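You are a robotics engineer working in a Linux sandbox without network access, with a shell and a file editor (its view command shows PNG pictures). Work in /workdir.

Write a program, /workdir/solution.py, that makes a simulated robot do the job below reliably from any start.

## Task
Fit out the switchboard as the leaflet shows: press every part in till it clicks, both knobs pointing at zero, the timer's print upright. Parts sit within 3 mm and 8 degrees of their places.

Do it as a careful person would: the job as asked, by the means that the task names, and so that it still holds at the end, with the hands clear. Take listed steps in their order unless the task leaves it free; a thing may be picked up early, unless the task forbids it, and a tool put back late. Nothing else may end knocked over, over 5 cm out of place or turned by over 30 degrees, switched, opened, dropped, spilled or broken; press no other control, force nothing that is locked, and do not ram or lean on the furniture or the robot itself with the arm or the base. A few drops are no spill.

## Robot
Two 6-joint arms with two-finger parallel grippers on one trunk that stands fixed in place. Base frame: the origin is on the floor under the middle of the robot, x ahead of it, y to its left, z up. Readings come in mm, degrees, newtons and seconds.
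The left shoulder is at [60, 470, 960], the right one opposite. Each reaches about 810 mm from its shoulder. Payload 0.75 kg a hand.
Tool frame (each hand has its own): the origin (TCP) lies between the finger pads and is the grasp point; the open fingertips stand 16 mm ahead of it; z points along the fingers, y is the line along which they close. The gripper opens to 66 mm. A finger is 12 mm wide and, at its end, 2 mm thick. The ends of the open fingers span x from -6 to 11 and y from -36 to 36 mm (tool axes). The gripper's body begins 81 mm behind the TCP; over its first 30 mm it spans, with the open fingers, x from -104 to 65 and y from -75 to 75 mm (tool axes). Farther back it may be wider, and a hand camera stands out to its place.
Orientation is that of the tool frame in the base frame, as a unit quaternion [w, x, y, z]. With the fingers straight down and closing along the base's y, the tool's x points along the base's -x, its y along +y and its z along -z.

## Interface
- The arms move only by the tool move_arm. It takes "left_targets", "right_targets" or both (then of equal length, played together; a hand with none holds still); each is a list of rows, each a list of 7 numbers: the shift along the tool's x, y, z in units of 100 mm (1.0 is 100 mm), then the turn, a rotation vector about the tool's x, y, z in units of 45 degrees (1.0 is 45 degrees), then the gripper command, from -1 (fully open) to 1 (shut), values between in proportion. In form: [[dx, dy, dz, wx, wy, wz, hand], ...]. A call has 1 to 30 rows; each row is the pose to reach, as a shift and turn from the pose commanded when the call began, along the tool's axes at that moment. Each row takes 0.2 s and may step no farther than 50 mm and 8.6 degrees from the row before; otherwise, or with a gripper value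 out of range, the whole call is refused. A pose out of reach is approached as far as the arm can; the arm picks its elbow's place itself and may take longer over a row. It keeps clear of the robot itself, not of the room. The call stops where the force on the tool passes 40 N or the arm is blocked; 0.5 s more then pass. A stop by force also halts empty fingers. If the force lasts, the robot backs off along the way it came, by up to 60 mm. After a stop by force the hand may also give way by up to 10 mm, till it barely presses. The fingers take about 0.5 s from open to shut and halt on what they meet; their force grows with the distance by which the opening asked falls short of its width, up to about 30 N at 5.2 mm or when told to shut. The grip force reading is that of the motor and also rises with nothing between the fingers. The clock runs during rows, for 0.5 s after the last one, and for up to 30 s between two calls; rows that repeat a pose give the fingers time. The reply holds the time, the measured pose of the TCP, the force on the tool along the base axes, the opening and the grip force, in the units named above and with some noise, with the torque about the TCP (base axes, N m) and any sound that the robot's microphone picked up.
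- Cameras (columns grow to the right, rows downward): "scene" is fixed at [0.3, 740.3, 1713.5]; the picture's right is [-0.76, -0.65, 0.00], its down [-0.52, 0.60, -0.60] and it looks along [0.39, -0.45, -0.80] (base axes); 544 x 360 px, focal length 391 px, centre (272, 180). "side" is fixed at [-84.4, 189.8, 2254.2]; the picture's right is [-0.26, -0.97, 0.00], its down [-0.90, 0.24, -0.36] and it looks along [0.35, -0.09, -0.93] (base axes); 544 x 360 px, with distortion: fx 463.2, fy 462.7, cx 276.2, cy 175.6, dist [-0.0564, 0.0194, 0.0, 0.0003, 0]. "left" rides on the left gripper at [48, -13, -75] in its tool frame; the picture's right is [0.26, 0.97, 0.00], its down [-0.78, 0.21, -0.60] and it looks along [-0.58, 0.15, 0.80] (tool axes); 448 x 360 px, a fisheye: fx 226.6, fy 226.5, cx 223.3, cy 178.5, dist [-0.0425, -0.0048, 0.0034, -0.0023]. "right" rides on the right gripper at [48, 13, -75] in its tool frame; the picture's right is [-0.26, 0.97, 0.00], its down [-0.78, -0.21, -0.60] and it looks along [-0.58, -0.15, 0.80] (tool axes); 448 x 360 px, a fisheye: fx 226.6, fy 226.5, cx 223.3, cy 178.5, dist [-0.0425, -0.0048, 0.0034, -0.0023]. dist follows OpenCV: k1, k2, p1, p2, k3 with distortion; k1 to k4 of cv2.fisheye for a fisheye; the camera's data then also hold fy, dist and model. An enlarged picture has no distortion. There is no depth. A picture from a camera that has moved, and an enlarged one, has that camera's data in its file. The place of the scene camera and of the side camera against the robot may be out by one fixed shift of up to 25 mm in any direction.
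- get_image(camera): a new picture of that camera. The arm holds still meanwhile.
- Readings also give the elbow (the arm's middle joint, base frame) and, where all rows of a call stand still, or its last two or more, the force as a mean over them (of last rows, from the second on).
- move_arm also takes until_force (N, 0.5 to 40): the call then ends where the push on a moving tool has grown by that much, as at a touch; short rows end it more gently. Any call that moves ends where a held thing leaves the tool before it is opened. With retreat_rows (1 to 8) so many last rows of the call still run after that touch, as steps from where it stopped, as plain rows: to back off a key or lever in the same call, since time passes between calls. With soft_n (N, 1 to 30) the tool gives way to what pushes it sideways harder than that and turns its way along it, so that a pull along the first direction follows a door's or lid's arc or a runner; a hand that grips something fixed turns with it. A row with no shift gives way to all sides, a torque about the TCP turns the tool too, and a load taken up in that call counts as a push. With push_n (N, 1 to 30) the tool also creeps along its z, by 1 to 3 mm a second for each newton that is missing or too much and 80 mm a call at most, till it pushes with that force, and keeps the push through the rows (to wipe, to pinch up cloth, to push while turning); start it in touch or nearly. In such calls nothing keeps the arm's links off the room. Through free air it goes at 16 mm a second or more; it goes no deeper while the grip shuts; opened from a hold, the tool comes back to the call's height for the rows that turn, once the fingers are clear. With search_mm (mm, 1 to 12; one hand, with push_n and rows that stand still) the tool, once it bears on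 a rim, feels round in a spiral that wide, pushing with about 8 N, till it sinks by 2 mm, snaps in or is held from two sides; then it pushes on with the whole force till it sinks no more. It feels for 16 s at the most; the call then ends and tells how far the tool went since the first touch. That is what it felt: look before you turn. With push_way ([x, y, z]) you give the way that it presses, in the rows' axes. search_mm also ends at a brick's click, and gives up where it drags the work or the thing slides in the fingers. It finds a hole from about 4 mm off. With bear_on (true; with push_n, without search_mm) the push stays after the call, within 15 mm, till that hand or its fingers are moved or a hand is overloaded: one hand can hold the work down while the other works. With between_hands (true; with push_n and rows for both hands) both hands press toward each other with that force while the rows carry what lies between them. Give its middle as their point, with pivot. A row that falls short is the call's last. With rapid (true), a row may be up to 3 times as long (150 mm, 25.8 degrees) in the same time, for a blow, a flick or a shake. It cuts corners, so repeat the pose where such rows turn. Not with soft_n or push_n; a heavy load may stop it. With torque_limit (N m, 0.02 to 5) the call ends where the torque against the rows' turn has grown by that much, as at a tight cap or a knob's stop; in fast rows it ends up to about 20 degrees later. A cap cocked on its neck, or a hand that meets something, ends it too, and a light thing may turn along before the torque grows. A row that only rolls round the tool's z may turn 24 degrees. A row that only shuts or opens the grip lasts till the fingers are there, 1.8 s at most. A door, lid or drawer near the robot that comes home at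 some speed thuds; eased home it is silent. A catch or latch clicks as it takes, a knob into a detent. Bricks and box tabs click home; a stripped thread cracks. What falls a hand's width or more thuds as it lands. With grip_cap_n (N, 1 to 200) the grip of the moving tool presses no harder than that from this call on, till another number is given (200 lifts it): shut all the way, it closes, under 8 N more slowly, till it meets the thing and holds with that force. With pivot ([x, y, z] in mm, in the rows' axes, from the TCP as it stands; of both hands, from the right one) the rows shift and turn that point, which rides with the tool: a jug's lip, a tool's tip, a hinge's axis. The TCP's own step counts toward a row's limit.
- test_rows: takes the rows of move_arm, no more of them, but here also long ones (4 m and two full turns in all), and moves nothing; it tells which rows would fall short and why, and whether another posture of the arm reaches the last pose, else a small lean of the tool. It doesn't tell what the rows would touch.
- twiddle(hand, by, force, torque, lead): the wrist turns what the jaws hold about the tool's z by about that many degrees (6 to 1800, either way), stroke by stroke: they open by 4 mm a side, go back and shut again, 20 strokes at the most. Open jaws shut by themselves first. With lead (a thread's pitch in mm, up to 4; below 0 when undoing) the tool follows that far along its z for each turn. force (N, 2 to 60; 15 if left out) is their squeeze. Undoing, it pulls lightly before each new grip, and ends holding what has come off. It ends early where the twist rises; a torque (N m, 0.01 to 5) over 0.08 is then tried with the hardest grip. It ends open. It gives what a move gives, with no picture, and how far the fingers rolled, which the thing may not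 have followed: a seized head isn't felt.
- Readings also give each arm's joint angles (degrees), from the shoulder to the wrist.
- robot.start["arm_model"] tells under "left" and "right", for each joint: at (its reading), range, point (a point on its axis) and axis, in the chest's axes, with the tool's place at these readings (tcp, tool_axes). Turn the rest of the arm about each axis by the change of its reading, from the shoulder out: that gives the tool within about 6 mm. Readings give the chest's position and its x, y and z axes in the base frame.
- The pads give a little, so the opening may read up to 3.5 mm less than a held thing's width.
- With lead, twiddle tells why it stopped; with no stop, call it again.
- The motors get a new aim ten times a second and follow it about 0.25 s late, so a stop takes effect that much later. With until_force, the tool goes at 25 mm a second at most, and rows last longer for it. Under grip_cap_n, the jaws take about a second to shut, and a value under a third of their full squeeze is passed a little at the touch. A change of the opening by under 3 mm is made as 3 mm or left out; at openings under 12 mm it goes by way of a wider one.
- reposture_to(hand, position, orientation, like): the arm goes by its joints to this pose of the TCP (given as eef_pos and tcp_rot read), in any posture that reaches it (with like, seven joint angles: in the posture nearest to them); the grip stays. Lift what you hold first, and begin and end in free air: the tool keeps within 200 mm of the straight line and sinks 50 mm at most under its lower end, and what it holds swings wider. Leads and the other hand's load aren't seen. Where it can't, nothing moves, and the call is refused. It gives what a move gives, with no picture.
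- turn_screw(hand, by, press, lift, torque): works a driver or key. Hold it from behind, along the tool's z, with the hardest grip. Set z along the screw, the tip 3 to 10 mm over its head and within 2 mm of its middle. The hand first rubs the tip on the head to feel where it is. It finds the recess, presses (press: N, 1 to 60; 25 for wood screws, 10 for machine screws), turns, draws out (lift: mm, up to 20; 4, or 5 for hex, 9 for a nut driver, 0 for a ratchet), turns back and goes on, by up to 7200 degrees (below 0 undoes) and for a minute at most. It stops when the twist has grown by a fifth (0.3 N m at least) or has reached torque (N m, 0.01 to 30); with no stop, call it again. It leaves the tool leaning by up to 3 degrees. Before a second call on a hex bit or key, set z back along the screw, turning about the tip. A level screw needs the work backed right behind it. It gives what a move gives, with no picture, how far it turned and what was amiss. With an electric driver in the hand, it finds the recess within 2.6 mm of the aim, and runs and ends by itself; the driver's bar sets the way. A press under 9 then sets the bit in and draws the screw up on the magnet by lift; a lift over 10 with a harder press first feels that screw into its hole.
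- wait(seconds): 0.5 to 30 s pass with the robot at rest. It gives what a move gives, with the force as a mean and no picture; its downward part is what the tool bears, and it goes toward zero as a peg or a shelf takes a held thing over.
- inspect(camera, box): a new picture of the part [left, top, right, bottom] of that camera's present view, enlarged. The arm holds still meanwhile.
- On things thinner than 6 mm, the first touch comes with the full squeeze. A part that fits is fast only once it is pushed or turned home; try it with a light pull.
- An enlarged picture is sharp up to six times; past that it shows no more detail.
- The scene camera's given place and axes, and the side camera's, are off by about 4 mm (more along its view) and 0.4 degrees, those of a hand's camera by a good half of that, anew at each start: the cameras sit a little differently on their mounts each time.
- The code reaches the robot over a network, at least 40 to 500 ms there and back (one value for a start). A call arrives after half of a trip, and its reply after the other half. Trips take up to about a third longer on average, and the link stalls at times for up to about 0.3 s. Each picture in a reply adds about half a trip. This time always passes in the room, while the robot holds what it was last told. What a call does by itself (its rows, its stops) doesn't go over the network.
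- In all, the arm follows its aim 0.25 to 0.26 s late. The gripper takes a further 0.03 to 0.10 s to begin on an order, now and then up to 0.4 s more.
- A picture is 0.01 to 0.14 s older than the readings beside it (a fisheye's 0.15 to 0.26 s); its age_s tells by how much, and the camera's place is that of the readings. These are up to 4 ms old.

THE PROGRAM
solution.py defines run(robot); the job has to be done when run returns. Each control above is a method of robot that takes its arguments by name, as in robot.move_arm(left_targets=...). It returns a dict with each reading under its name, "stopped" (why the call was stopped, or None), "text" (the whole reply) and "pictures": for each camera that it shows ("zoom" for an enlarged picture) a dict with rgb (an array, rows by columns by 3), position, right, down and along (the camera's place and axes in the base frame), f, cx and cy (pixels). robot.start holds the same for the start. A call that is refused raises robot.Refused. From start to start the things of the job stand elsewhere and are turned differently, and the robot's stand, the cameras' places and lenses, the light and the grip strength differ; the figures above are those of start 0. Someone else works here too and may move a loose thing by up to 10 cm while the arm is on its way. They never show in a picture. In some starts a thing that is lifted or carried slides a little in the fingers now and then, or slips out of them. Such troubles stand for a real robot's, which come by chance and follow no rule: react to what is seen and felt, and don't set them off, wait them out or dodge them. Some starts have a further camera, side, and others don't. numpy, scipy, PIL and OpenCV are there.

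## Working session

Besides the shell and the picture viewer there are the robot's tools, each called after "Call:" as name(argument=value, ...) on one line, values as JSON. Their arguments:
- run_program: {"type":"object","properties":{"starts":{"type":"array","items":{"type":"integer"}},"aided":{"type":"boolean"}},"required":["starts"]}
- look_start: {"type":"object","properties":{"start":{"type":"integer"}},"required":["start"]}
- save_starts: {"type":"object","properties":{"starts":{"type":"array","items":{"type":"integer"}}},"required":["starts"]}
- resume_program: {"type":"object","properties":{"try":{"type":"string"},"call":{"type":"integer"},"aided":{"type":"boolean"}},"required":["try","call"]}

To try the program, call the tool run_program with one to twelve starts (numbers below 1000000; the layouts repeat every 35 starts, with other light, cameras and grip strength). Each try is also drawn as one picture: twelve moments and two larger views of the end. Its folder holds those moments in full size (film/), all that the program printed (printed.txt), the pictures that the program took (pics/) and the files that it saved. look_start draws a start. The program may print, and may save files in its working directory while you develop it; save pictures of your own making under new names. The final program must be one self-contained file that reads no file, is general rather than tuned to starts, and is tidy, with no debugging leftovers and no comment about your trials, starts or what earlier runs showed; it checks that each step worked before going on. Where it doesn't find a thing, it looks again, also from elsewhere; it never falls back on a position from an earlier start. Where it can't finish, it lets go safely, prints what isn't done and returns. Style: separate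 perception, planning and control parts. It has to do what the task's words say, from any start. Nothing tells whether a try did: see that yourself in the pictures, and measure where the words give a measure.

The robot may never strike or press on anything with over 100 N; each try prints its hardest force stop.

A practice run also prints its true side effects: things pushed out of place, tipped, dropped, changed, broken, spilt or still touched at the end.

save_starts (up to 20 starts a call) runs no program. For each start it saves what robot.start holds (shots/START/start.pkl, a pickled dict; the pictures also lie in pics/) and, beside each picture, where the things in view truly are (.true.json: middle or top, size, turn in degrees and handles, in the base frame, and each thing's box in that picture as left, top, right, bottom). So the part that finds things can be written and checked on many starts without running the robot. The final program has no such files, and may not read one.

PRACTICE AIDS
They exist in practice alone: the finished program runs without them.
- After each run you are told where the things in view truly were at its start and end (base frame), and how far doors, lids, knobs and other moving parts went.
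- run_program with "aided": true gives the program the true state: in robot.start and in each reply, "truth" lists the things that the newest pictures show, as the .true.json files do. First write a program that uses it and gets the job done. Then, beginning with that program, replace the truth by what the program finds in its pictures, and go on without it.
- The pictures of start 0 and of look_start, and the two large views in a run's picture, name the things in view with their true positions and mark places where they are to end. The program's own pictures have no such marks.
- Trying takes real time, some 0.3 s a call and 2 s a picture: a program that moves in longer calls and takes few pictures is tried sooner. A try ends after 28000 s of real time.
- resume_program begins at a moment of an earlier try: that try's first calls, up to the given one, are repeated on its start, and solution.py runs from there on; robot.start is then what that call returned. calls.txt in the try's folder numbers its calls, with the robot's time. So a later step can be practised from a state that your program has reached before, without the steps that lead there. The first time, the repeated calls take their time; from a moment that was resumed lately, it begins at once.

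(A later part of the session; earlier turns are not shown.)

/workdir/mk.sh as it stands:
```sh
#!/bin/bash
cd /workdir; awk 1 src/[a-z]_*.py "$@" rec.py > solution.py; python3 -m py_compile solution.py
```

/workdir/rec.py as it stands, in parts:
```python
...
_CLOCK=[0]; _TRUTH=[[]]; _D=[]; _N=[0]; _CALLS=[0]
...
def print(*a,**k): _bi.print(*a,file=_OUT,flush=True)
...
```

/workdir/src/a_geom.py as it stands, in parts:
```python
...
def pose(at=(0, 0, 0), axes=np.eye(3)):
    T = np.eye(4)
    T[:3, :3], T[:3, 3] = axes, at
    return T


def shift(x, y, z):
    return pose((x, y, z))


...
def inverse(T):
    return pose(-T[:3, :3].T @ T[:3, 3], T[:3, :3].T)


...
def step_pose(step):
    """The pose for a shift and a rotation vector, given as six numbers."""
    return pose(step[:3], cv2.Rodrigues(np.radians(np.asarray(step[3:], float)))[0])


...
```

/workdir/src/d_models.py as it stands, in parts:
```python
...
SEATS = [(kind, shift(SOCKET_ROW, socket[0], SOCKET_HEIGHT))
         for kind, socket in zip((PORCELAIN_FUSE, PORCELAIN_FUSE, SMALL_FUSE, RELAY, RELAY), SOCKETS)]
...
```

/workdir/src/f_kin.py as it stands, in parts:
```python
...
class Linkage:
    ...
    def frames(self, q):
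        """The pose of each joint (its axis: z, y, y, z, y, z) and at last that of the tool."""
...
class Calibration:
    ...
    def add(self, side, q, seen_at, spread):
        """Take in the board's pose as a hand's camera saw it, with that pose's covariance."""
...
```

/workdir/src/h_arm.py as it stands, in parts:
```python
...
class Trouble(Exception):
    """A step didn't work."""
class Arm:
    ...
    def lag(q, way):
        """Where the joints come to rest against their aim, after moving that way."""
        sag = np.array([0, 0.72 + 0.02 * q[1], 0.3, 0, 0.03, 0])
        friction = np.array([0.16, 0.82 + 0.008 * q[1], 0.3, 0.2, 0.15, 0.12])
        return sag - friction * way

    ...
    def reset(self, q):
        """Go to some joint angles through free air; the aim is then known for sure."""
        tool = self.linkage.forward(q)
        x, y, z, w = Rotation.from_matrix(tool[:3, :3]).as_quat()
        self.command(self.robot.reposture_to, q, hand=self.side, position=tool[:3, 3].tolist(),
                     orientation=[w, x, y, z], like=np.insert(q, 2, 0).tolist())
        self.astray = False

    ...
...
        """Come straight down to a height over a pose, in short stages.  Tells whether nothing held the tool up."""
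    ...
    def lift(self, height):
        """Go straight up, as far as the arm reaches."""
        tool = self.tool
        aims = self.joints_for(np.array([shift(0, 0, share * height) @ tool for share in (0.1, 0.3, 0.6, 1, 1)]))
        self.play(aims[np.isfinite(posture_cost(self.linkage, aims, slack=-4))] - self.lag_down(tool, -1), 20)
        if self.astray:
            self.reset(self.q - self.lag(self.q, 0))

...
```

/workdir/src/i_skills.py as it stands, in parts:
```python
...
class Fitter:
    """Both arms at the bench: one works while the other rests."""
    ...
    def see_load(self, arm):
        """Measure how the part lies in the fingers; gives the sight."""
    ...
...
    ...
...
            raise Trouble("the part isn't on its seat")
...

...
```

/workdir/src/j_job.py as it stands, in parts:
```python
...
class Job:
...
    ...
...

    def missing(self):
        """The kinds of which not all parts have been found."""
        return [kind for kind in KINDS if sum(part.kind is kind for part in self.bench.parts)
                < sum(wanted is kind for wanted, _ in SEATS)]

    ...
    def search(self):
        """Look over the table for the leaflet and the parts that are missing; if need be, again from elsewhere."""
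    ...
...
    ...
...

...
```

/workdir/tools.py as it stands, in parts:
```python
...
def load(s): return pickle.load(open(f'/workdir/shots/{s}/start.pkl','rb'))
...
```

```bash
    """Both arms at the bench: one works while the other rests."""

    # Where a hand looks over the table from: x, y outward, z, and its lean forward
    LOOKOUTS = ((400, 60, 1050, 25), (350, 60, 1030, -5), (370, 300, 1050, 0), (480, 300, 1050, 18))
    RUBS = ((0, 2), (-3, 3), (-4, 4), (-2, 3))      # where each search for a seat's mouth starts, and its half width
    HELD_PUSHES = (5, 10, 15, 19, 23)               # newtons; under more, a part would slide in the fingers
    TOP_PUSHES = (8, 16, 22, 26, 30, 33, 38, 44, 50)

    def __init__(self, robot):
        self.arms = {side: Arm(robot, side) for side in SIDES}
        self.calibration = Calibration({side: arm.linkage for side, arm in self.arms.items()},
                                       {side: arm.given_mount for side, arm in self.arms.items()},
                                       shift(480, 0, TABLE_HEIGHT + BOARD_SIZE[2]))
        for arm in self.arms.values():
            arm.calibration = self.calibration
        self.bench = Bench(self.calibration)
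        self.planner = Planner(self.arms, self.bench)
        self.busy = self.goal = None        # the arm at work, and the pose that it is making for

    def terrain(self, *without):
        return Terrain(self.bench.solids(without))

    def rest(self):
        if self.busy:
            self.busy.set_opening(FULL_OPENING)
            self.travel(self.busy, self.busy.rest)
            self.busy = None

    def travel(self, arm, q):
        """Bring an arm to some joint angles, clear of everything on the table."""
        if arm is not self.busy:
            self.rest()
            self.busy = arm
        load = apply(arm.hold, arm.load.kind.shape.corners) if arm.load else ()
        opening = max(arm.opening, (1 - arm.grip) / 2 * FULL_OPENING)
        way = self.planner.route(arm.side, arm.q, q, self.terrain(arm.load), opening, load)
        if way is None:
            raise Trouble("no free way")
        arm.play([point - arm.lag(point, 0) for point in way + [q]])
        if arm.astray or abs(arm.q - q).max() > 2:
            print("      travel miss", arm.q - q)  #DBG
            arm.reset(q - arm.lag(q, 0))

    def hover(self, arm, tool):
        self.goal = (arm.side, tool)
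        self.travel(arm, arm.joints_for(shift(0, 0, HOVER) @ tool))

    # ---- Looking

    def calibrate(self, arm):
        """Find the board with an arm's camera, and the arm's errors from how it sees the board in many postures."""
        for x, y in ((370, 110), (350, 250), (400, -30)):
            self.rest()
            self.busy = arm
            q = arm.joints_for(shift(x, arm.outward * y, 1040) @ turn("y", -5) @ DOWN)
            arm.play([q, q])
            sight = arm.look()
            T, support, spread = search_board(*sight, lean=4)
            print(arm.side, "board %.2f" % support, T[:3, 3])  #DBG
            if support > 0.33:
                break
        else:
            raise Trouble("the board isn't in sight")
        self.calibration.add(arm.side, arm.q, inverse(sight[1]) @ T, spread)
        supports = []  #DBG
        for q in self.planner.calibration_poses(arm, self.terrain(), 7):
            self.travel(arm, q)
            sight = arm.look()
            T, support, spread = fit_shape([sight], BOARD, self.bench.board, (8, 8, 8, 2, 2, 2), (14, 9, 5, 3, 2))
            supports.append(support)  #DBG
            if support > 0.45:
                self.calibration.add(arm.side, arm.q, inverse(sight[1]) @ T, spread)
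        print("   ", np.array(supports), self.calibration.offsets(arm.side))  #DBG

    def overlook(self, arm, aside=0.0):
        """Sights of the table from an arm's lookouts."""
        sights = []
        for x, y, z, lean in self.LOOKOUTS:
            tool = shift(x, arm.outward * (y + aside) + self.bench.board[1, 3] / 2, z) @ turn("y", -lean) @ DOWN
            q, cost = self.planner.free_poses(arm, tool[None], self.terrain(), 3)
            if np.isfinite(cost[0]):
                arm.set_opening(FULL_OPENING)
                self.travel(arm, q[0])
                sights.append(arm.look())
        return sights

    def study(self, kind, point):
        """The part of that kind near a point, from close looks, or None if there is none."""
        part, facing, eyes, doubt = None, None, [], 1.0
        for _ in range(4):
            viewpoint = self.planner.viewpoint(point, self.terrain(), eyes, facing)
            if viewpoint is None:
                break
            arm, q = viewpoint
            arm.set_opening(FULL_OPENING)
            self.travel(arm, q)
            sight = arm.look(point, kind.radius + 35)
            eyes.append(sight[1][:3, 3])
            T, quality = Closeup(sight, self.bench, kind, point).locate()
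            dbg_save("study %s %.2f" % (kind.name, quality), sight, (kind.shape, T))  #DBG
            print("  study", kind.name, arm.side, point, "%.2f" % quality, dbg_error(kind, T), marks_show(sight, kind, T))  #DBG
            if quality > 0.55:
                part = Part(kind, grounded(kind, T), doubtful=not marks_show(sight, kind, T))
                point, facing, doubt = part.middle, T[:3, 2], 0.0
                if not part.doubtful:
                    break
            else:
                facing, doubt = None, doubt + (1.0 if quality < 0.35 else 0.4)
                if doubt >= 2:
                    return None
        return part

    def see_loose(self, arm, part):
        """The pose of a part on the table, as a hand over it sees it."""
        closeup = Closeup(arm.look(part.middle, part.kind.radius + 25), self.bench, part.kind, part.middle)
        guesses = [part.at] + closeup.guesses([pose(axes=part.at[:3, :3])])
        T, quality = max(map(closeup.fit, guesses), key=lambda fit: fit[1])
        dbg_save("pick %.2f" % quality, closeup.sight, (part.kind.shape, T))  #DBG
        print("    see %.2f" % quality, (T - part.at)[:3, 3], "%.1f" % gap(T, part.at)[1], dbg_error(part.kind, T))  #DBG
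        if quality < 0.45:
            raise Trouble("the part isn't where it was")
        return T

    def see_load(self, arm):
        """Measure how the part lies in the fingers; gives the sight."""
        kind, guess = arm.load.kind, arm.tool @ arm.hold
        sight = arm.look(apply(guess, kind.middle - (0, 0, 6)), kind.radius + 18)
        T, support = fit_held(sight, kind, guess, arm.hold[1, :3])
        dbg_save("held %.2f" % support, sight, (kind.shape, T))  #DBG
        print("    held %.1f %.2f" % (arm.opening, support), pose_step(inverse(guess) @ T))  #DBG
        if support < 0.4:
            raise Trouble("the part isn't held as it should be")
        arm.hold = inverse(arm.tool) @ T
        return sight

    def see_board(self, sights, guess, kind, at):
        """The board's pose as it shows in some sights, in which a part hides some of it."""
        T, support, _ = fit_shape([covered_by(sight, kind.shape, at) for sight in sights], BOARD, guess,
                                  (3, 3, 3, 1, 1, 1), (8, 5, 3, 2))
        print("    board %.2f" % support, pose_step(inverse(guess) @ T))  #DBG
        return T if support > 0.35 else guess

    def see_seated(self, arm, kind, place):
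        """A place on the board as a hand over it sees it, and how far the part there is from it (None if unseen)."""
        board = self.bench.board
        sights = [arm.look(), arm.look(apply(board @ place, kind.middle), kind.radius + 20)]
        goal = self.see_board(sights, board, kind, board @ place) @ place
        T, support = fit_seated(sights[1], kind, goal)
        dbg_save("seat %.2f" % support, sights[1], (kind.shape, T), (BOARD, goal @ inverse(place)))  #DBG
        error = pose_step(inverse(goal) @ T)
        print("    seat %.2f" % support, error)  #DBG
        return goal, error if support > 0.4 and np.linalg.norm(error[:2]) < 4 else None

    def see_plugged(self, arm, part):
        """The pose of a part that has been plugged in, as a hand over it sees it."""
        goal, error = self.see_seated(arm, part.kind, part.place)
        if error is None:
            part.seat = None
            raise Trouble("the part isn't on its seat")
        return goal @ step_pose(error)

    # ---- Handling

    def pick(self, move):
        """Take a part.  Where it isn't quite as it was thought to be, only that is noted, and False given."""
        arm, part, grasp = self.arms[move.side], move.part, move.grasp
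        arm.set_opening(grasp.wide)
        self.hover(arm, part.at @ grasp.tool)
        if part.seat is None:
            T = self.see_loose(arm, part)
            distance, angle = gap(part.at, grounded(part.kind, T))
            part.at = grounded(part.kind, T)
            if distance > 12 or angle > 7:
                return False
        else:
            T = self.see_plugged(arm, part)
        take = T @ grasp.tool
        arm.approach(take, 18, 1.5)
        if arm.lower_on(take, 1):
            arm.servo(take, 1.5, 3)
        print("    at pick", arm.miss(take), arm.force)  #DBG
        if gap(arm.tool, take)[0] > 5:
            raise Trouble("the hand doesn't get to the part")
        arm.move_fingers(0)
        if abs(arm.opening + 1 - grasp.width) > (8 if move.rough else 3):
            print("    width", arm.opening, grasp.width)  #DBG
            arm.move_fingers(grasp.wide)
            raise Trouble("the fingers didn't shut on the part")
        arm.load, arm.hold, part.seat = part, inverse(arm.tool) @ T, None
        arm.hold[1, 3] = inverse(grasp.tool)[1, 3]
        arm.lift(HOVER)
        if arm.opening < grasp.width - 12:
            raise Trouble("the part has slipped out")
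        if not move.rough:
            self.see_load(arm)
        return True

    def check_room(self, arm, move):
        """Make sure that the hand has room where the part is to go, as it holds the part now."""
        distance, angle = gap(inverse(arm.hold), move.grasp.tool)
        if distance > 3.5 or angle > 5:
            print("    off plan %.1f %.1f" % (distance, angle))  #DBG
            if np.isinf(self.planner.put_costs(arm, [shift(0, 0, 1.5) @ move.put], self.terrain(arm.load))[0]):
                raise Trouble("the part lies wrongly in the fingers")

    def carry(self, arm, move):
        """Bring the part in the hand over the place where it is to go."""
        if move.rough:
            self.hover(arm, move.put @ inverse(arm.hold))
            return
        self.check_room(arm, move)
        for _ in range(3):
            self.hover(arm, move.put @ inverse(arm.hold))
            self.see_load(arm)
            self.check_room(arm, move)
            if gap(arm.tool, shift(0, 0, HOVER) @ move.put @ inverse(arm.hold))[0] < 15:
                break

    def let_go(self, arm):
        arm.ease()
        arm.load.at = arm.tool @ arm.hold
        arm.move_fingers(arm.opening + 1 + 2 * RELEASE_ROOM)
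        arm.load = None
        arm.lift(HOVER)

    def put_down(self, arm, place, anyhow=False):
        """Set the part in the hand down on the table, from over that place; with anyhow, wherever it comes to bear."""
        part, tool = arm.load, place @ inverse(arm.hold)
        if arm.lower(tool, 11):
            arm.servo(shift(0, 0, 8) @ tool, 2)
            lag = arm.steady_lag(tool)
            for depth in range(2, 26, 2):
                arm.lower(tool, -depth, lag=lag)
                print("    put", arm.miss(tool), arm.force)  #DBG
                if arm.miss(tool)[2] > 2.5 - depth:
                    break
        if arm.miss(tool)[2] > 6 and not anyhow:
            raise Trouble("something is in the way")
        self.let_go(arm)
        part.at = grounded(part.kind, part.at)

    def feel_in(self, arm, mouth, start, width):
        """Set the part in the hand on the mouth of its seat, and rub it about there.  Tells whether it sank in."""
        tool, tip = mouth @ inverse(arm.hold), apply(arm.hold, (0, 0, arm.load.kind.bottom))
        if any(height < -2.2 for height in arm.rub(tool, tip, start, width)):
            return True
        if arm.miss(tool, tip)[2] < -0.8:
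            arm.bear(pose(arm.miss(tool, tip)) @ tool, tip, 10)
            print("    trial push", arm.miss(tool, tip))  #DBG
        return arm.miss(tool, tip)[2] < -2.6

    def push(self, arm, tool, point, forces):
        """Press down, on the vertical through a pose, harder and harder till something clicks."""
        with contextlib.suppress(Trouble):
            for force in forces:
                if not arm.clicked:
                    arm.bear(tool, point, force)
                    print("    push %d" % force, arm.miss(tool, point), arm.force)  #DBG

    def plug_in(self, arm, move):
        """Plug the part in the hand into its seat, from over that, and let go of it."""
        part, kind, board = arm.load, arm.load.kind, self.bench.board
        place = inverse(board) @ move.put
        for start, width in self.RUBS:
            if not arm.lower(board @ place @ inverse(arm.hold), kind.plug + 7):
                raise Trouble("something is in the way")
            sights = [self.see_load(arm), arm.look()]
            self.check_room(arm, move)
            board = self.see_board(sights, board, kind, arm.tool @ arm.hold)
            arm.clicked = False
            if self.feel_in(arm, shift(0, 0, kind.plug) @ board @ place, start, width):
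                self.push(arm, board @ place @ inverse(arm.hold), arm.hold[:3, 3], self.HELD_PUSHES)
                if arm.clicked or self.stands_in(arm, kind, place):
                    part.seat, part.place = move.seat, place
                    self.let_go(arm)
                    return
            arm.lift(22)
        raise Trouble("the part doesn't go in")

    def stands_in(self, arm, kind, place):
        """Whether the part in the hand is far enough in its seat to stand by itself."""
        arm.ease()
        error = self.see_seated(arm, kind, place)[1]
        return error is not None and error[2] < kind.plug - 2

    def press_on(self, part):
        """Press on top of a part that is plugged in."""
        goal = self.bench.board @ part.place
        press = self.planner.presses(apply(goal, (0, 0, part.kind.top)), self.terrain(part))
        if press is None:
            raise Trouble("no way to press on the part")
        arm, tool = press
        print("  press", arm.side, tool[:3, 2])  #DBG
        arm.set_opening(FULL_OPENING)
        self.hover(arm, tool)
        tool = pose((self.see_plugged(arm, part) - goal)[:3, 3]) @ tool
        arm.move_fingers(0)
        arm.approach(tool, 5, 1.2)
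        arm.clicked = False
        arm.lower_on(tool, -2)
        self.push(arm, tool, (2.5, 0, 16), self.TOP_PUSHES)
        arm.lift(HOVER)

    def press_home(self, part):
        """See to it that a part that has just been plugged in is home.  Tells whether it is, and turned rightly."""
        clicked = self.busy.clicked
        error = self.see_seated(self.busy, part.kind, part.place)[1]
        if not clicked or error is not None and error[2] > 3:
            self.press_on(part)
            clicked |= self.busy.clicked
            error = self.see_seated(self.busy, part.kind, part.place)[1]
        return clicked if error is None else (clicked or error[2] < 1.5) and abs(error[5]) < 6

    def free_hand(self):
        """Lift the working hand clear, and set down whatever it still holds."""
        arm = self.busy
        if arm.load and arm.load.seat is not None:
            self.let_go(arm)
        arm.lift(30)
        if arm.load and arm.opening < 1.5:
            arm.load.at, arm.load = grounded(arm.load.kind, arm.tool @ arm.hold), None
        if arm.load:
            place = self.planner.way_out(arm, self.terrain(arm.load))
            if place is None:
                raise Trouble("no place to put the part")
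            self.hover(arm, place @ inverse(arm.hold))
            self.put_down(arm, place, anyhow=True)
E
cat > src/j_job.py <<'E'


# ======================================================================================
# The job.
# ======================================================================================

class Job:
    """Finds the parts, and fits them in the leaflet's order."""

    def __init__(self, robot):
        self.fitter = Fitter(robot)
        self.bench, self.planner = self.fitter.bench, self.fitter.planner

    def open_seats(self):
        return [(kind, seat) for kind, seat in SEATS if not any(part.home and part.seat is seat for part in self.bench.parts)]

    def loose(self):
        return [part for part in self.bench.parts if part.seat is None]

    def missing(self):
        """The kinds of which not all parts have been found."""
        return [kind for kind in KINDS if sum(part.kind is kind for part in self.bench.parts)
                < sum(wanted is kind for wanted, _ in SEATS)]

    # ---- Keeping track of the parts

    def adopt(self, kind, point):
        """Take note of the part of that kind near a point, if there is one that isn't known yet."""
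        part = self.fitter.study(kind, point)
        if part and all(np.linalg.norm(part.middle - other.middle) > 18 for other in self.bench.parts):
            self.bench.parts.append(part)

    def recheck(self, part):
        self.bench.parts.remove(part)
        self.adopt(part.kind, apply(grounded(part.kind, part.at), part.kind.middle))

    def search(self):
        """Look over the table for the leaflet and the parts that are missing; if need be, again from elsewhere."""
        fitter, bench = self.fitter, self.bench
        for aside in (0, 70, -60):
            arms = sorted(fitter.arms.values(), key=lambda arm: arm is not fitter.busy)
            sights = [sight for arm in arms for sight in fitter.overlook(arm, aside)]
            if bench.leaflet is None:
                leaflet, support = find_leaflet(sights, bench)
                print("leaflet %.2f" % support, leaflet[:3, 3], "board", bench.board[:3, 3])  #DBG
                bench.leaflet = leaflet if support > 0.4 else None
            spots = [spot for sight in sights for spot in spot_parts(whole_table(sight, bench), self.missing())]
            tried = []
            for _, kind, point in sorted(spots, key=lambda spot: -spot[0]):
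                taken = [part.middle for part in bench.parts] + [at for other, at in tried if other is kind]
                if kind in self.missing() and all(np.linalg.norm((point - at)[:2]) > 25 for at in taken):
                    tried.append((kind, point))
                    self.adopt(kind, point)
            if not self.missing():
                return

    # ---- Choosing moves

    def seat_for(self, part):
        return next(seat for kind, seat in self.open_seats() if kind is part.kind)

    def make_room(self, part):
        """A move that takes away a neighbour which keeps the hand from a part, or None."""
        near = [other for other in self.loose() if other is not part and np.linalg.norm(other.middle - part.middle) < 120]
        return self.next_move([other for other in near if np.isfinite(
            self.planner.take_costs(part, self.fitter.terrain(part, other))).any()], gently=True)

    def next_move(self, parts, seat=None, gently=False):
        """The best move toward a seat for any of some parts, or None; with no seat, a move to a free place."""
        def proper(part):
            return self.planner.plan(part, self.seat_for(part) if seat is None else seat, self.fitter.terrain(part),
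                                     aside=seat is None or part.doubtful)

        def pinched(part, least_room=2):
            return self.planner.plan_pinch(part, self.seat_for(part), self.fitter.terrain(part), least_room)

        for way in (proper, pinched) + (() if gently else (self.make_room, functools.partial(pinched, least_room=-3))):
            moves = list(filter(None, map(way, parts)))
            if moves:
                return min(moves, key=lambda move: move.cost)
        return None

    # ---- Doing them

    def perform(self, move):
        fitter, part, arm = self.fitter, move.part, self.fitter.arms[move.side]
        print("==", part.kind.name, move.side, "stops", move.stops, "rough" * move.rough, "doubtful" * part.doubtful, "cost %.1f" % move.cost, "width %.0f" % move.grasp.width, "z", move.grasp.tool[:3, 2], "t=%d" % _CLOCK[0])  #DBG
        if not fitter.pick(move):
            return
        fitter.carry(arm, move)
        if move.stops:
            fitter.put_down(arm, move.put)
            if move.rough or part.doubtful:
                self.recheck(part)
        else:
            fitter.plug_in(arm, move)
            part.home = fitter.press_home(part)

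    def recover(self):
        """After a trouble: shun the pose that led to it, free the hand, and look again at the loose parts nearby."""
        fitter, arm = self.fitter, self.fitter.busy
        if arm is None:
            return
        if fitter.goal:
            self.planner.shunned.append(fitter.goal)
        held, where = arm.load, arm.tool[:3, 3]
        fitter.free_hand()
        fitter.goal = None
        for part in self.loose():
            if part is held or np.linalg.norm((part.middle - where)[:2]) < 130:
                self.recheck(part)

    def attempt(self, step, *arguments):
        """Take a step, and recover if it goes wrong.  Gives False where the step tells that it has nothing to do."""
        try:
            return step(*arguments)
        except Trouble as trouble:
            print("  TROUBLE", trouble, "c%d" % _CALLS[0])  #DBG
        for _ in range(3):
            try:  #DBG
                self.recover(); break  #DBG
            except Trouble as trouble:  #DBG
                print("  TROUBLE in recovery", trouble, "c%d" % _CALLS[0]); continue  #DBG
            with contextlib.suppress(Trouble):
                self.recover()
                break
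        return True

    def get_bearings(self):
        """Calibrate an arm that isn't calibrated yet, or else look for the parts."""
        fitter = self.fitter
        fitter.rest()
        for arm in fitter.arms.values():
            if arm.astray:
                arm.reset(arm.rest)
        for arm in fitter.arms.values():
            fitter.calibrate(arm)
        self.search()
        return False

    def clear_ahead(self):
        """Bring a part into the open that would be out of reach behind the fitted ones."""
        fitted = [solid for kind, seat in SEATS for solid in Part(kind, self.bench.board @ seat).solids()]
        terrain = Terrain(self.bench.fixtures() + fitted)
        if self.missing():
            self.search()
        move = self.next_move([part for part in self.loose() if np.isinf(self.planner.take_costs(part, terrain)).all()])
        if move:
            self.perform(move)
        return move is not None

    def advance(self, kind, seat):
        """Make one move toward having a seat filled."""
        plugged = [part for part in self.bench.parts if part.seat is seat]
        if plugged and plugged[0].home:
            return False
        if self.missing():
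            self.search()
        move = self.next_move(plugged or [part for part in self.loose() if part.kind is kind], seat)
        if move:
            self.perform(move)
        return move is not None

    def persist(self, tries, step, *arguments):
        """Repeat a step till it has nothing more to do, or the tries are used up.  Tells which."""
        return not all(self.attempt(step, *arguments) for _ in range(tries))

    def do(self):
        if self.persist(2, self.get_bearings):
            self.persist(10, self.clear_ahead)
            for _ in range(2):
                for kind, seat in self.open_seats():
                    self.persist(12, self.advance, kind, seat)
        self.persist(3, self.fitter.rest)


def run(robot):
    job = Job(robot)
    job.do()
    for kind, _ in job.open_seats():
        print(f"Not done: a {kind.name} isn't fitted")
E
python3 - <<'E'
import re
def sub(f,a,b,n=1):
    s=open(f).read(); assert s.count(a)>=1,(f,a); open(f,'w').write(s.replace(a,b)); 
sub('src/a_geom.py','import functools','import contextlib\nimport functools')
sub('src/h_arm.py','''    def lower_on(self, tool, height, stride=13.0):
        """The same from close by, keeping the corrections that have been made to the aim."""
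        lag = self.q - self.aim
        lag[1] = min(lag[1], self.lag_down(tool)[1] + 0.2)
        return self.lower(tool, height, stride, lag)
''','''    def steady_lag(self, tool):
        """The lag for going on down from close by, which keeps the corrections that have been made to the aim."""
        lag = self.q - self.aim
        lag[1] = min(lag[1], self.lag_down(tool)[1] + 0.2)
        return lag

    def lower_on(self, tool, height):
        return self.lower(tool, height, self.steady_lag(tool))
''')
sub('src/h_arm.py','def lower(self, tool, height, stride=13.0, lag=None):','def lower(self, tool, height, lag=None):')
sub('src/h_arm.py','int(abs(start - height) / stride) + 2','int(abs(start - height) / 14) + 2')
sub('src/h_arm.py','over a pose, stride by stride.  Tells','over a pose, in short stages.  Tells')
sub('src/i_skills.py','arm.lower(tool, -depth, lag=lag)','arm.lower(tool, -depth, lag)')
sub('src/d_models.py','''    """One part: its pose, the seat that it is in, and whether its print has still to be seen."""

    def __init__(self, kind, at, doubtful=False):
        self.kind, self.at, self.doubtful = kind, at, doubtful
        self.seat = None
''','''    """One part: its pose, and whether its marks have still to be seen.

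    Once it is plugged in: its seat, its place (the pose on the board that it is to have), and whether it is home.
    """

    def __init__(self, kind, at, doubtful=False):
        self.kind, self.at, self.doubtful = kind, at, doubtful
        self.seat, self.place, self.home = None, None, False
''')
sub('src/d_models.py','''    def solids(self, without=None):
        return self.fixtures() + [solid for part in self.parts if part is not without for solid in part.solids()]''','''    def solids(self, without=()):
        return self.fixtures() + [solid for part in self.parts if part not in without for solid in part.solids()]''')
sub('src/e_find.py','''def fit_marked(''','''def marks_show(sight, kind, T):
    """Whether a sight leaves no doubt about how a part is turned."""
    if kind is KNOB:
        return read_pointer(sight, T) is not None
    return kind is not TIMER or read_timer(sight, T)[2] > 10


def fit_marked(''')
sub('src/e_find.py','''def covered_by(''','''def fit_seated(sight, kind, goal):
    """The pose of a part that is more or less deep in its seat, and its share of outline found."""
    slack = np.array([0.8, 0.8, 3, 1.5, 1.5, 4])
    fits = [fit_shape([sight], kind.shape, goal @ shift(0, 0, z), slack, (14, 8, 5, 3)) for z in (0, 4, 8, 12)]
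    return fit_marked(sight, kind, max(fits, key=lambda fit: fit[1])[0], np.ones(6))


def covered_by(''')
sub('src/g_plan.py','''    """One part's way in one hand, to the pose put: on its seat, or on the table with stops more moves to go.

    In a rough move the hold is too poor to tell just how the part will lie.
    """

    def __init__(self, part, side, grasp, put, stops, cost, rough=False):
        self.part, self.side, self.grasp = part, side, grasp
''','''    """One part's way in one hand, to the pose put: on its seat, or on the table with stops more moves to go.

    In a rough move the hold is too poor to tell just how the part will lie.
    """

    def __init__(self, part, seat, side, grasp, put, stops, cost, rough=False):
        self.part, self.seat, self.side, self.grasp = part, seat, side, grasp
''')
sub('src/g_plan.py','''            return Move(part, SIDES[column // len(grasps)], grasps[column % len(grasps)], puts[column], stops,
                        take[column] + onward[column])''','''            return Move(part, seat, SIDES[column // len(grasps)], grasps[column % len(grasps)], puts[column], stops,
                        take[column] + onward[column])''')
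sub('src/g_plan.py','return Move(part, side, grasp, places','return Move(part, seat, side, grasp, places')
sub('src/g_plan.py','''        """A place on the table for the part in a hand, or None."""
        kind = arm.load.kind
        places = self.places(kind, kind.stances + [UPSIDE_DOWN], terrain)
        costs = self.put_costs(arm, places, terrain) + [3 * (place[2, 2] < -0.5) for place in places]
        return places[np.argmin(costs)] if np.isfinite(costs).any() else None
''','''        """A place on the table for the part in a hand, or None: where it came from, or a free one."""
        part, kind = arm.load, arm.load.kind
        came_from = [part.at] * bool(gap(part.at, grounded(kind, part.at))[0] < 1)
        hanging = self.places(kind, [pose(axes=(arm.tool @ arm.hold)[:3, :3])], terrain)
        for places in (came_from, self.places(kind, kind.stances, terrain), hanging):
            costs = self.put_costs(arm, places, terrain) if len(places) else []
            if np.isfinite(costs).any():
                return places[np.argmin(costs)]
        costs = self.arm_costs(arm.side, hanging @ inverse(arm.hold))
        return hanging[np.argmin(costs)] if np.isfinite(costs).any() else None
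''')
sub('t22.py',"'t' if m.twist else 'z'","'z'")
sub('t22.py',"Terrain(b.solids(p)))[0])","Terrain(b.solids(p))))")
sub('t22.py',"b.solids(p)","b.solids([p])")
E
./mk.sh && echo ok; grep -n "solids(" t46.py t43.py t45.py
```

```text
ok
t46.py:5:    t0=time.time(); T=Terrain(b.solids(p)); seat=[x for k,x in SEATS if k is p.kind][0]
```

```bash
cd /workdir; python3 - <<'E'
def sub(f,a,b,n=1):
    s=open(f).read(); assert s.count(a)>=1,(f,a); open(f,'w').write(s.replace(a,b)); 
sub('src/i_skills.py','''    def see_plugged(self, arm, part):
        """The pose of a part that has been plugged in, as a hand over it sees it."""
        goal, error = self.see_seated(arm, part.kind, part.place)
        if error is None:
            part.seat = None
            raise Trouble("the part isn't on its seat")
        return goal @ step_pose(error)

''','')
sub('src/i_skills.py','''            T = self.see_plugged(arm, part)
''','''            goal, error = self.see_seated(arm, part.kind, part.place)
            if error is None:
                part.seat = None
                raise Trouble("the part isn't on its seat")
            T = goal @ step_pose(error)
''')
sub('src/i_skills.py','''        tool = pose((self.see_plugged(arm, part) - goal)[:3, 3]) @ tool
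''','''        seen, error = self.see_seated(arm, part.kind, part.place)
        tool = shift(0, 0, part.kind.plug / 2 if error is None else error[2]) @ seen @ inverse(goal) @ tool
''')
sub('src/j_job.py','''        self.bench, self.planner = self.fitter.bench, self.fitter.planner
''','''        self.bench, self.planner = self.fitter.bench, self.fitter.planner
        self.unfound = []       # the kinds that were still missing after the last search
''')
sub('src/j_job.py','''            if not self.missing():
                return
''','''            self.unfound = self.missing()
            if not self.unfound:
                return
''')
sub('src/j_job.py','''        if self.missing():
            self.search()
        move = self.next_move([part for part in self.loose() if np''','''        if self.missing() != self.unfound:
            self.search()
        move = self.next_move([part for part in self.loose() if np''')
sub('src/j_job.py','''        if self.missing():
            self.search()
        move = self.next_move(plugged''','''        if self.missing() != self.unfound or kind in self.unfound:
            self.search()
        move = self.next_move(plugged''')
E
cat > exp7.py <<'E'
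_feel=Fitter.feel_in; _rng=np.random.default_rng(1); _tested=set()
def feel(self,arm,mouth,start,width):
    kind=arm.load.kind
    if id(arm.load) not in _tested:
        _tested.add(id(arm.load))
        for t in range(5):
            a=_rng.uniform(0,6.28); r=(2.5 if t else 0); off=np.array([r*np.cos(a),r*np.sin(a),0])
            out=arm.linkage.frames(arm.q)[0][:3,0]
            s,w=(0,2) if t==0 else (-3,3)
            print('  TRIAL',kind.name,'true hole at',-np.array([off@out,off@np.cross((0,0,1),out)]))
            ok=_feel(self,arm,pose(off)@mouth,s,w); print('  RESULT',ok)
            arm.lift(22)
            if t==2:
                q=arm.q.copy(); arm.reset(arm.q-arm.lag(arm.q,0)); print('  tiny reset',arm.q-q,_CLOCK[0])
            arm.lower(mouth@inverse(arm.hold),7); self.see_load(arm)
    return _feel(self,arm,mouth,start,width)
Fitter.feel_in=feel
def do(self):
    self.persist(2,self.get_bearings)
    for i in (0,2,3,6): self.persist(6,self.advance,*SEATS[i])
Job.do=do
E
./mk.sh exp7.py
```

```text
(no output)
```

Call:
run_program(starts=[5,14], aided=true)

```text
start 5: the program ran to its end; ended at 894 s after 556 calls; force stops 0; side effects: none; picture: runs/022_start5/film.png
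truly, at the start (base frame, mm): porcelain fuse middle [348.0, 29.0, 752.0], turned -87.0 degrees; porcelain fuse middle [391.0, 221.0, 752.0], turned -52.0 degrees; small fuse middle [538.0, 253.0, 750.0], turned 120.0 degrees; relay middle [670.0, -318.0, 751.0], turned 50.0 degrees; relay middle [479.0, -352.0, 751.0], turned 170.0 degrees; timer middle [367.0, -369.0, 762.0], turned -63.0 degrees; red lamp lens middle [658.0, 353.0, 750.0], turned 46.0 degrees; yellow lamp lens middle [714.0, 368.0, 750.0], turned 75.0 degrees; green lamp lens middle [594.0, 336.0, 750.0], turned -62.0 degrees; heat knob middle [536.0, -264.0, 750.0], turned 57.0 degrees; heat knob middle [643.0, -413.0, 750.0], turned -20.0 degrees
truly, at the end (base frame, mm): porcelain fuse middle [348.0, 29.0, 752.0], turned -87.0 degrees; porcelain fuse middle [560.0, 130.0, 802.0], turned 90.0 degrees; small fuse middle [560.0, 10.0, 802.0], turned -90.0 degrees; relay middle [670.0, -318.0, 751.0], turned 50.0 degrees; relay middle [560.0, -46.0, 808.0], turned -90.0 degrees; timer middle [367.0, -369.0, 762.0], turned -63.0 degrees; red lamp lens middle [455.0, 130.0, 795.0], turned 68.0 degrees; yellow lamp lens middle [714.0, 368.0, 750.0], turned 75.0 degrees; green lamp lens middle [594.0, 336.0, 750.0], turned -62.0 degrees; heat knob middle [536.0, -264.0, 750.0], turned 57.0 degrees; heat knob middle [643.0, -413.0, 750.0], turned -20.0 degrees; switchboard leaflet middle [742.0, -37.0, 873.0], turned -93.0 degrees

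start 14: the program ran to its end; ended at 1507 s after 956 calls; force stops 3, the hardest at 40 N; side effects: none; picture: runs/022_start14/film.png
truly, at the start (base frame, mm): porcelain fuse middle [411.0, -93.0, 752.0], turned 26.0 degrees; porcelain fuse middle [400.0, 97.0, 752.0], turned 169.0 degrees; small fuse middle [655.0, 150.0, 750.0], turned 30.0 degrees; relay middle [438.0, -330.0, 751.0], turned 51.0 degrees; relay middle [530.0, -303.0, 753.0], turned -139.0 degrees; timer middle [492.0, -446.0, 762.0], turned -170.0 degrees; red lamp lens middle [468.0, 164.0, 750.0], turned 48.0 degrees; yellow lamp lens middle [444.0, 247.0, 750.0], turned 161.0 degrees; green lamp lens middle [412.0, 16.0, 750.0], turned 33.0 degrees; heat knob middle [659.0, -424.0, 750.0], turned 91.0 degrees; heat knob middle [632.0, -349.0, 750.0], turned -1.0 degrees
truly, at the end (base frame, mm): porcelain fuse middle [411.0, -93.0, 752.0], turned 26.0 degrees; porcelain fuse middle [610.0, 31.0, 803.0], turned -90.0 degrees; small fuse middle [399.0, 168.0, 751.0], turned 62.0 degrees; relay middle [610.0, -144.0, 809.0], turned -91.0 degrees; relay middle [530.0, -303.0, 753.0], turned -139.0 degrees; timer middle [492.0, -446.0, 762.0], turned -170.0 degrees; red lamp lens middle [505.0, 30.0, 795.0], turned 128.0 degrees; yellow lamp lens middle [392.0, 244.0, 750.0], turned 163.0 degrees; green lamp lens middle [412.0, 16.0, 750.0], turned 33.0 degrees; heat knob middle [659.0, -424.0, 750.0], turned 91.0 degrees; heat knob middle [632.0, -349.0, 750.0], turned -1.0 degrees; switchboard leaflet middle [853.0, 24.0, 873.0], turned -97.0 degrees
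```

```bash
cd /workdir; grep -v study runs/022_start5/out.txt | cut -c1-110 | sed -n 6,190p
```

```text
== porcelain fuse left stops 1   cost 6.4 width 58 z [-0.  1. -0.] t=184
[15 c90]    see 0.78 [-0.1  0.8 -0.4] 0.3 err [ 2.6  0.2 -0.3] tilt 89/90
    at pick [-0.3  0.1  0.7] [ 1.8 -2.2  3. ]
[16 c99]    held 57.1 0.85 [-0.7 -0.5  0.3  0.4  0.  -0.2]
[17 c101]    held 57.1 0.80 [ 0.4  0.6  0.2 -0.2 -0.2  0.3]
    put [-0.2  1.1 -0.8] [-0.1 -0.6 10.4]
    put [-0.1  1.1 -0.8] [ 0.2  0.9 14. ]
== porcelain fuse left stops 0   cost 3.2 width 58 z [-0.   0.8 -0.6] t=223
[18 c111]    see 0.70 [ 0.6 -1.1 -0.5] 0.3 err [ 2.3 -0.6 -1. ] tilt 100/101
    at pick [ 0.1  0.7 -0.8] [-5.5  1.5  3.3]
[19 c122]    held 57.1 0.93 [ 0.5 -0.2  0.4  0.3 -0.1 -0.2]
[20 c124]    held 57.1 0.75 [-0.5 -0.   0.1  0.3 -0.1 -0. ]
[21 c128]    held 57.1 0.74 [-0.4 -0.4  0.2 -0.6  0.1  0.2]
    board 0.69 [-0.7  0.1  0.2 -0.1 -0.2  0.1]
  TRIAL porcelain fuse true hole at [-0. -0.]
    over [0.1 0.3 2.1]
    down [ 2.1  0.1 -0. ] [-1.7  1.8  3. ]
    rub 0.0 0.0 1.5 [ 2.  -0.2 -0.1] [-2.5  2.4  7. ]
  RESULT False
[22 c139]    held 57.1 0.73 [-0.3 -0.3  0.1 -0.1 -0.3 -0.1]
  TRIAL porcelain fuse true hole at [-2.5 -0. ]
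    over [-2.9 -0.3  2.4]
    down [-2.8 -0.1 -2.2] [1.3 0.3 3.3]
  RESULT True
[23 c145]    held 57.1 0.75 [-0.8 -0.2 -0.1 -0.1  0.7  0.4]
  TRIAL porcelain fuse true hole at [-0.8 -2.4]
    over [-1.7 -0.6  3.4]
    down [-3.3  0.4  0.2] [-5.4  1.6  6.2]
    rub -3.3 0.0 1.5 [-2.3 -2.3  0.5] [-9.4  2.8  7.6]
    rub -2.6 -0.5 1.7 [-2.9 -0.3  0.3] [-7.9 -4.8  6.9]
    rub -1.9 -0.3 2.7 [-2.6 -6.3  0.3] [-9.   3.4  6.5]
    rub -1.2 -0.0 1.7 [-2.2 -0.8 -0.1] [-7.9 -4.2  7.3]
    rub -0.5 0.4 2.9 [-0.9 -2.9 -2.6] [-14.9   5.2   7.9]
  RESULT True
  tiny reset [ 0.  -0.  -0.  -0.3  0.   0. ] 296.8
[24 c159]    held 57.1 0.73 [-0.1  0.   0.   0.  -0.6 -0.3]
  TRIAL porcelain fuse true hole at [-2.5  0. ]
    over [-2.5 -0.4  3.3]
    down [-2.5 -1.  -1.6] [0.7 1.  3.1]
    rub -3.0 0.0 1.5 [-3.2  0.3 -3.4] [-6.2 -5.6  5.3]
  RESULT True
[25 c165]    held 57.1 0.72 [-0.3  0.1  0.2  1.3  0.2  0.3]
  TRIAL porcelain fuse true hole at [ 1.6 -1.9]
    over [-2.8  1.1  2.6]
    down [-3.9 -1.2  0.1] [-4.3  2.4  6.6]
    rub -3.9 0.0 1.5 [-4.4  0.2  0.2] [-1.9 -4.3  7.3]
    rub -3.2 0.2 2.3 [-2.5 -3.8  0.2] [-5.7  5.3  9.6]
    rub -2.5 -0.1 2.1 [-2.4  1.  -0.1] [-4.2 -4.3  7. ]
    rub -1.8 -0.2 2.7 [-2.6 -6.2 -0.3] [-10.8   3.4   6.7]
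    rub -1.1 0.2 1.7 [-1.7  0.7 -0.1] [-11.   -2.4   9.3]
    rub -0.4 0.5 2.4 [ 1.4 -2.7 -1.3] [-5.7  2.4  4.3]
    rub 0.3 -0.4 2.5 [ 1.2 -2.  -3.4] [ 1.9 -8.7  1.5]
  RESULT True
[26 c178]    held 57.1 0.71 [-0.8 -0.3  0.1 -1.4  0.1  0.1]
    over [-1.7  0.   0.1]
    down [ 0.  -0.4 -1.9] [-10.4   4.3   3.8]
    rub 0.0 0.0 1.5 [-0.1  0.4 -3.2] [-4.9 -4.3  5.2]
    push 5 [0.  0.3 8.3] [1.6 0.  8.1]
    push 10 [-0.2  0.5  5.1] [-2.7  0.4 12.4]
    push 15 [0.2 0.3 4. ] [-2.6  0.9 17.9]
      heard snap
    push 19 [-0.   0.4 -0.1] [-4.8  0.9 19.6]
    board 0.65 [-1.8  0.5  0.1 -0.   0.2 -0.3]
[27 c193]    seat 0.72 [-0.  -0.5  0.2  0.2  0.2  0.2]
== small fuse left stops 1   cost 8.3 width 44 z [-0.   0.8 -0.7] t=345
[28 c195]    see 0.83 [-1.8 -0.1 -1.4] 0.6 err [ 2.  -1.1 -1.3] tilt 90/90
    at pick [0.8 0.6 0.7] [-9.4  4.1  6.8]
[29 c204]    held 42.9 0.80 [-0.4 -1.1 -1.  -0.1 -0.  -0.3]
[30 c207]    held 42.9 0.80 [ 0.4 -0.5 -0.1  0.1  0.1  0.5]
    put [-1.1 -0.5  0. ] [-9.8 -0.1  8.6]
    put [ 0.  -0.5 -0.1] [-12.7   1.9  13.3]
== small fuse left stops 0   cost 2.6 width 14 z [ 0.7  0.  -0.7] t=384
[31 c219]    see 0.71 [-1.2  1.  -0.6] 1.1 err [ 1.6  0.7 -0.6] tilt 0/0
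    at pick [ 0.9 -0.   0.5] [-2.   0.8 -3.7]
[32 c231]    held 12.9 0.80 [-0.1  1.1  0.6  0.4 -0.2  1. ]
[33 c233]    held 12.9 0.88 [ 0.1 -0.  -1.   0.2 -0.1 -0.7]
[34 c235]    held 12.9 0.88 [-0.  -0.   0.2 -0.1 -0.  -0. ]
[35 c239]    held 12.9 0.87 [-0.3  0.2 -0.3  0.2 -0.   0.3]
    board 0.65 [-0.3  0.7  0.2 -0.1 -0.3  0.1]
  TRIAL small fuse true hole at [-0. -0.]
    over [-0.2  0.4  2.7]
    down [ 3.3 -0.5  0.7] [ 0.9 -0.5  4.8]
    rub 0.0 0.0 1.5 [2.9 0.4 0. ] [-5.7 -2.1  6.4]
  RESULT False
[36 c248]    held 12.9 0.86 [-0.3 -0.  -1.  -0.3  0.6  0.3]
  TRIAL small fuse true hole at [-2.5  0.4]
    over [-2.5 -0.1  3.8]
    down [-2.5  0.5 -1.7] [2.5 1.2 4.6]
    rub -3.0 0.0 1.5 [-2.7  1.  -2.9] [-7.7  4.9  3.7]
  RESULT True
[37 c254]    held 12.9 0.85 [ 0.4  0.1 -0.3 -0.1 -0.9 -0.2]
  TRIAL small fuse true hole at [2.4 0.8]
    over [-2.9 -1.2  2.6]
    down [-3.6  0.4  0.6] [ 2.2 -3.8  3.3]
    rub -3.6 0.0 1.5 [-2.2 -4.6  0.4] [-0.2  2.3  7.5]
    rub -2.9 -0.7 1.0 [-1.9  1.5  0.3] [ 3.9 -2.6  7.5]
    rub -2.2 -1.2 1.5 [-3.  -2.8  0.3] [-9.   3.4  5.3]
    rub -1.5 -0.7 1.5 [-2.1  5.1  0.2] [-16.   -1.7   4.6]
    rub -0.8 -0.4 0.9 [-1.1 -0.6  0.1] [-10.3   2.3   5.7]
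    rub -0.1 -0.3 1.6 [ 0.   4.8 -0. ] [-17.3  -1.5   7. ]
    rub 0.6 -0.3 1.1 [ 1.  -1.4  0.3] [-10.3   2.8   6.8]
    rub 1.3 -0.5 1.6 [ 1.9  2.  -1.1] [ 5.5 -0.6  3. ]
    rub 2.0 -0.8 1.9 [ 1.9  1.7 -1.9] [-11.9   6.5   3.9]
    rub 2.7 -0.7 3.3 [ 2.3  2.  -3.3] [-13.8  -5.1   6.2]
  RESULT True
  tiny reset [ 0.   0.1  0.2  0.1 -0.   0.3] 470.3
[38 c273]    held 12.9 0.86 [-0.   0.  -0.4  0.1 -0.1  0.2]
  TRIAL small fuse true hole at [0.9 2.3]
    over [-3.3 -0.5  2.5]
    down [-0.5 -2.2  0.4] [ 3.6 -7.6  7. ]
    rub -3.0 0.0 1.5 [-2.2  3.9  0.4] [-5.4 -1.6  5.5]
    rub -2.3 -0.4 1.2 [-1.5 -4.8  0.3] [-8.5  2.   6.7]
    rub -1.6 -0.8 0.7 [-0.5 -0.5  0.4] [-13.   -2.2   6. ]
    rub -0.9 -1.4 1.7 [-0.9 -6.1  0.3] [-2.5  2.3  6.9]
    rub -0.2 -1.3 0.8 [-0.5 -0.2  0.5] [-12.1  -2.3   6.6]
    rub 0.5 -1.2 1.8 [ 0.1 -7.   0.5] [-16.2   2.2   5.5]
    rub 1.2 -1.0 0.6 [ 0.6 -0.   0.3] [-4.5 -1.6  7.1]
    rub 1.9 -0.6 1.5 [ 1.7 -4.6  0.2] [-11.2   1.4   6.7]
    rub 2.6 -0.5 1.0 [2.5 1.7 0.2] [-7.3 -1.9  6. ]
    rub 3.3 -0.5 1.4 [ 3.9 -4.6  0.3] [-7.5  2.6  7.3]
  RESULT False
[39 c290]    held 12.9 0.86 [ 0.  -0.3 -0.1  0.3  0.1  0.1]
  TRIAL small fuse true hole at [-1.2 -2.2]
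    over [-4.   0.5  0.4]
    down [-3.3  1.1  0.5] [-5.3  5.   4.8]
    rub -3.3 0.0 1.5 [-2.2 -5.6  0.6] [-8.7  2.8  5.8]
    rub -2.6 -0.6 0.7 [-2.1 -1.3 -0.4] [-6.2 -2.   4.7]
    rub -1.9 -0.8 2.0 [-1.6 -1.1 -1.2] [-10.3   5.2   3.5]
    rub -1.2 -0.9 2.6 [-1.4 -1.1 -3.2] [-10.1  -4.9   6.3]
  RESULT True
[40 c302]    held 12.9 0.86 [ 0.2 -0.2 -0.5 -0.3 -0.2  0.2]
    over [-0.8 -0.4  1.1]
    down [ 0.9 -1.   0.1] [-10.   13.9   2.2]
    rub 0.0 0.0 1.5 [ 0.1  1.7 -2.3] [ 3.9 -3.5  4.1]
    push 5 [1.3 0.9 8.3] [ 0.6 -0.3  6.2]
    push 10 [1.2 0.9 5.4] [ 1.6  0.9 10.1]
      heard snap
    push 15 [1.1 1.1 0.7] [ 0.7  1.7 13.7]
    board 0.66 [ 0.1  0.7  0.3 -0.2 -0.4 -0. ]
[41 c316]    seat 0.71 [ 1.1  0.7 -0.   0.3  0.2  0.2]
== relay right stops 1   cost 5.2 width 29 z [-0.  1. -0.] t=533
[42 c319]    see 0.87 [-0.5  0.1 -0.2] 0.9 err [ 2.9 -0.8  0.6] tilt 90/91
    at pick [-0.7  0.2 -0.9] [-1.6 -1.4  1.6]
[43 c330]    held 27.7 0.77 [ 0.6  0.   0.5  0.8 -0.2  0.1]
[44 c332]    held 27.7 0.78 [ 0.1  0.1 -0.8  0.5 -0.   0.3]
    put [ 0.1 -0.3  1.1] [-1.1 -1.1 12.1]
== relay right stops 0   cost 2.1 width 29 z [-0.   0.8 -0.7] t=577
[45 c341]    see 0.84 [-0.2  0.2  0.7] 0.6 err [ 1.7 -0.8  1.1] tilt 90/91
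    at pick [-0.6  0.2  0.2] [-7.3 -2.7  4.5]
[46 c352]    held 27.7 0.80 [ 0.3 -0.2 -0.2 -0.8  0.1  0.1]
[47 c354]    held 27.7 0.84 [ 0.2  0.3 -0.3 -0.1 -0.9 -0.3]
[48 c358]    held 27.7 0.86 [-0.6  0.  -0.8 -0.2  0.2  0.1]
    board 0.60 [ 0.2 -0.3  0.6 -0.2 -0.1 -0. ]
  TRIAL relay true hole at [-0. -0.]
    over [-0.1  1.4  2.6]
    down [1.3 1.5 3.3] [-2.4 -0.3  2.3]
    rub 0.0 0.0 1.5 [ 0.5 -2.  -0.2] [-7.3  2.5  3.6]
    rub 0.7 -0.2 1.5 [ 0.9  0.  -1.7] [-14.2  -2.3   4.9]
    rub 1.4 -0.4 2.1 [ 0.9 -0.1 -1.9] [-9.7  5.   5.9]
    rub 2.1 -0.1 2.7 [ 1.4  0.3 -2.4] [-20.1  -6.3   8.2]
  RESULT True
[49 c371]    held 27.7 0.87 [-0.4 -0.1 -0.  -0.7  0.2 -0.2]
  TRIAL relay true hole at [ 2.4 -0.6]
    over [-3.8 -0.2  3.4]
    down [-3.8  0.9  0.2] [-8.2 -3.2  3.5]
    rub -3.8 0.0 1.5 [-2.7 -3.8 -0. ] [-8.9  3.   6.5]
    rub -3.1 -0.5 1.3 [-1.   2.  -0.3] [ 8.5 -3.4  7.7]
    rub -2.4 -1.6 1.6 [-2.6 -2.8 -0.3] [-7.3  2.4  6.2]
    rub -1.7 -1.5 1.6 [-2.7  3.9 -0.2] [-7.2 -2.8  7.1]
    rub -1.0 -0.9 1.4 [-0.9 -5.3 -0.3] [-14.1   1.7   5.5]
    rub -0.3 -1.0 0.7 [ 0.3  0.8 -0.3] [-13.8  -1.6   6.1]
    rub 0.4 -1.2 1.3 [ 0.3 -3.4 -0.4] [-4.6  2.5  6.9]
    rub 1.1 -1.2 1.2 [ 1.4 -1.6 -0.5] [-5.8 -3.5  7.1]
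    rub 1.8 -1.3 2.6 [ 2.  -1.6 -0.8] [-7.6  7.2  3.2]
    rub 2.5 -1.4 3.0 [ 2.6 -1.1 -1.7] [-8.1 -6.   5.8]
    rub 3.2 -1.4 4.0 [ 2.7 -1.3 -2.2] [-7.   9.4  4.7]
    rub 3.9 -1.2 4.0 [ 3.2 -0.1 -2.8] [-14.5  -6.7   6.6]
  RESULT True
[50 c390]    held 27.7 0.87 [-0.3 -0.4 -0.7 -0.9 -0.5  0.2]
  TRIAL relay true hole at [ 0.1 -2.5]
    over [-2.1  0.   3. ]
    down [-2.8 -0.7  0.2] [-6.5 -3.8  3.7]
    rub -3.0 0.0 1.5 [-1.9  2.4 -0.6] [-0.3 -3.8  7.3]
    rub -2.3 -0.6 1.7 [-1.3 -4.9 -0.5] [-9.8  1.7  6.4]
    rub -1.6 -1.1 1.1 [ 0.2 -2.9 -1. ] [-2.7 -2.9  3.3]
```

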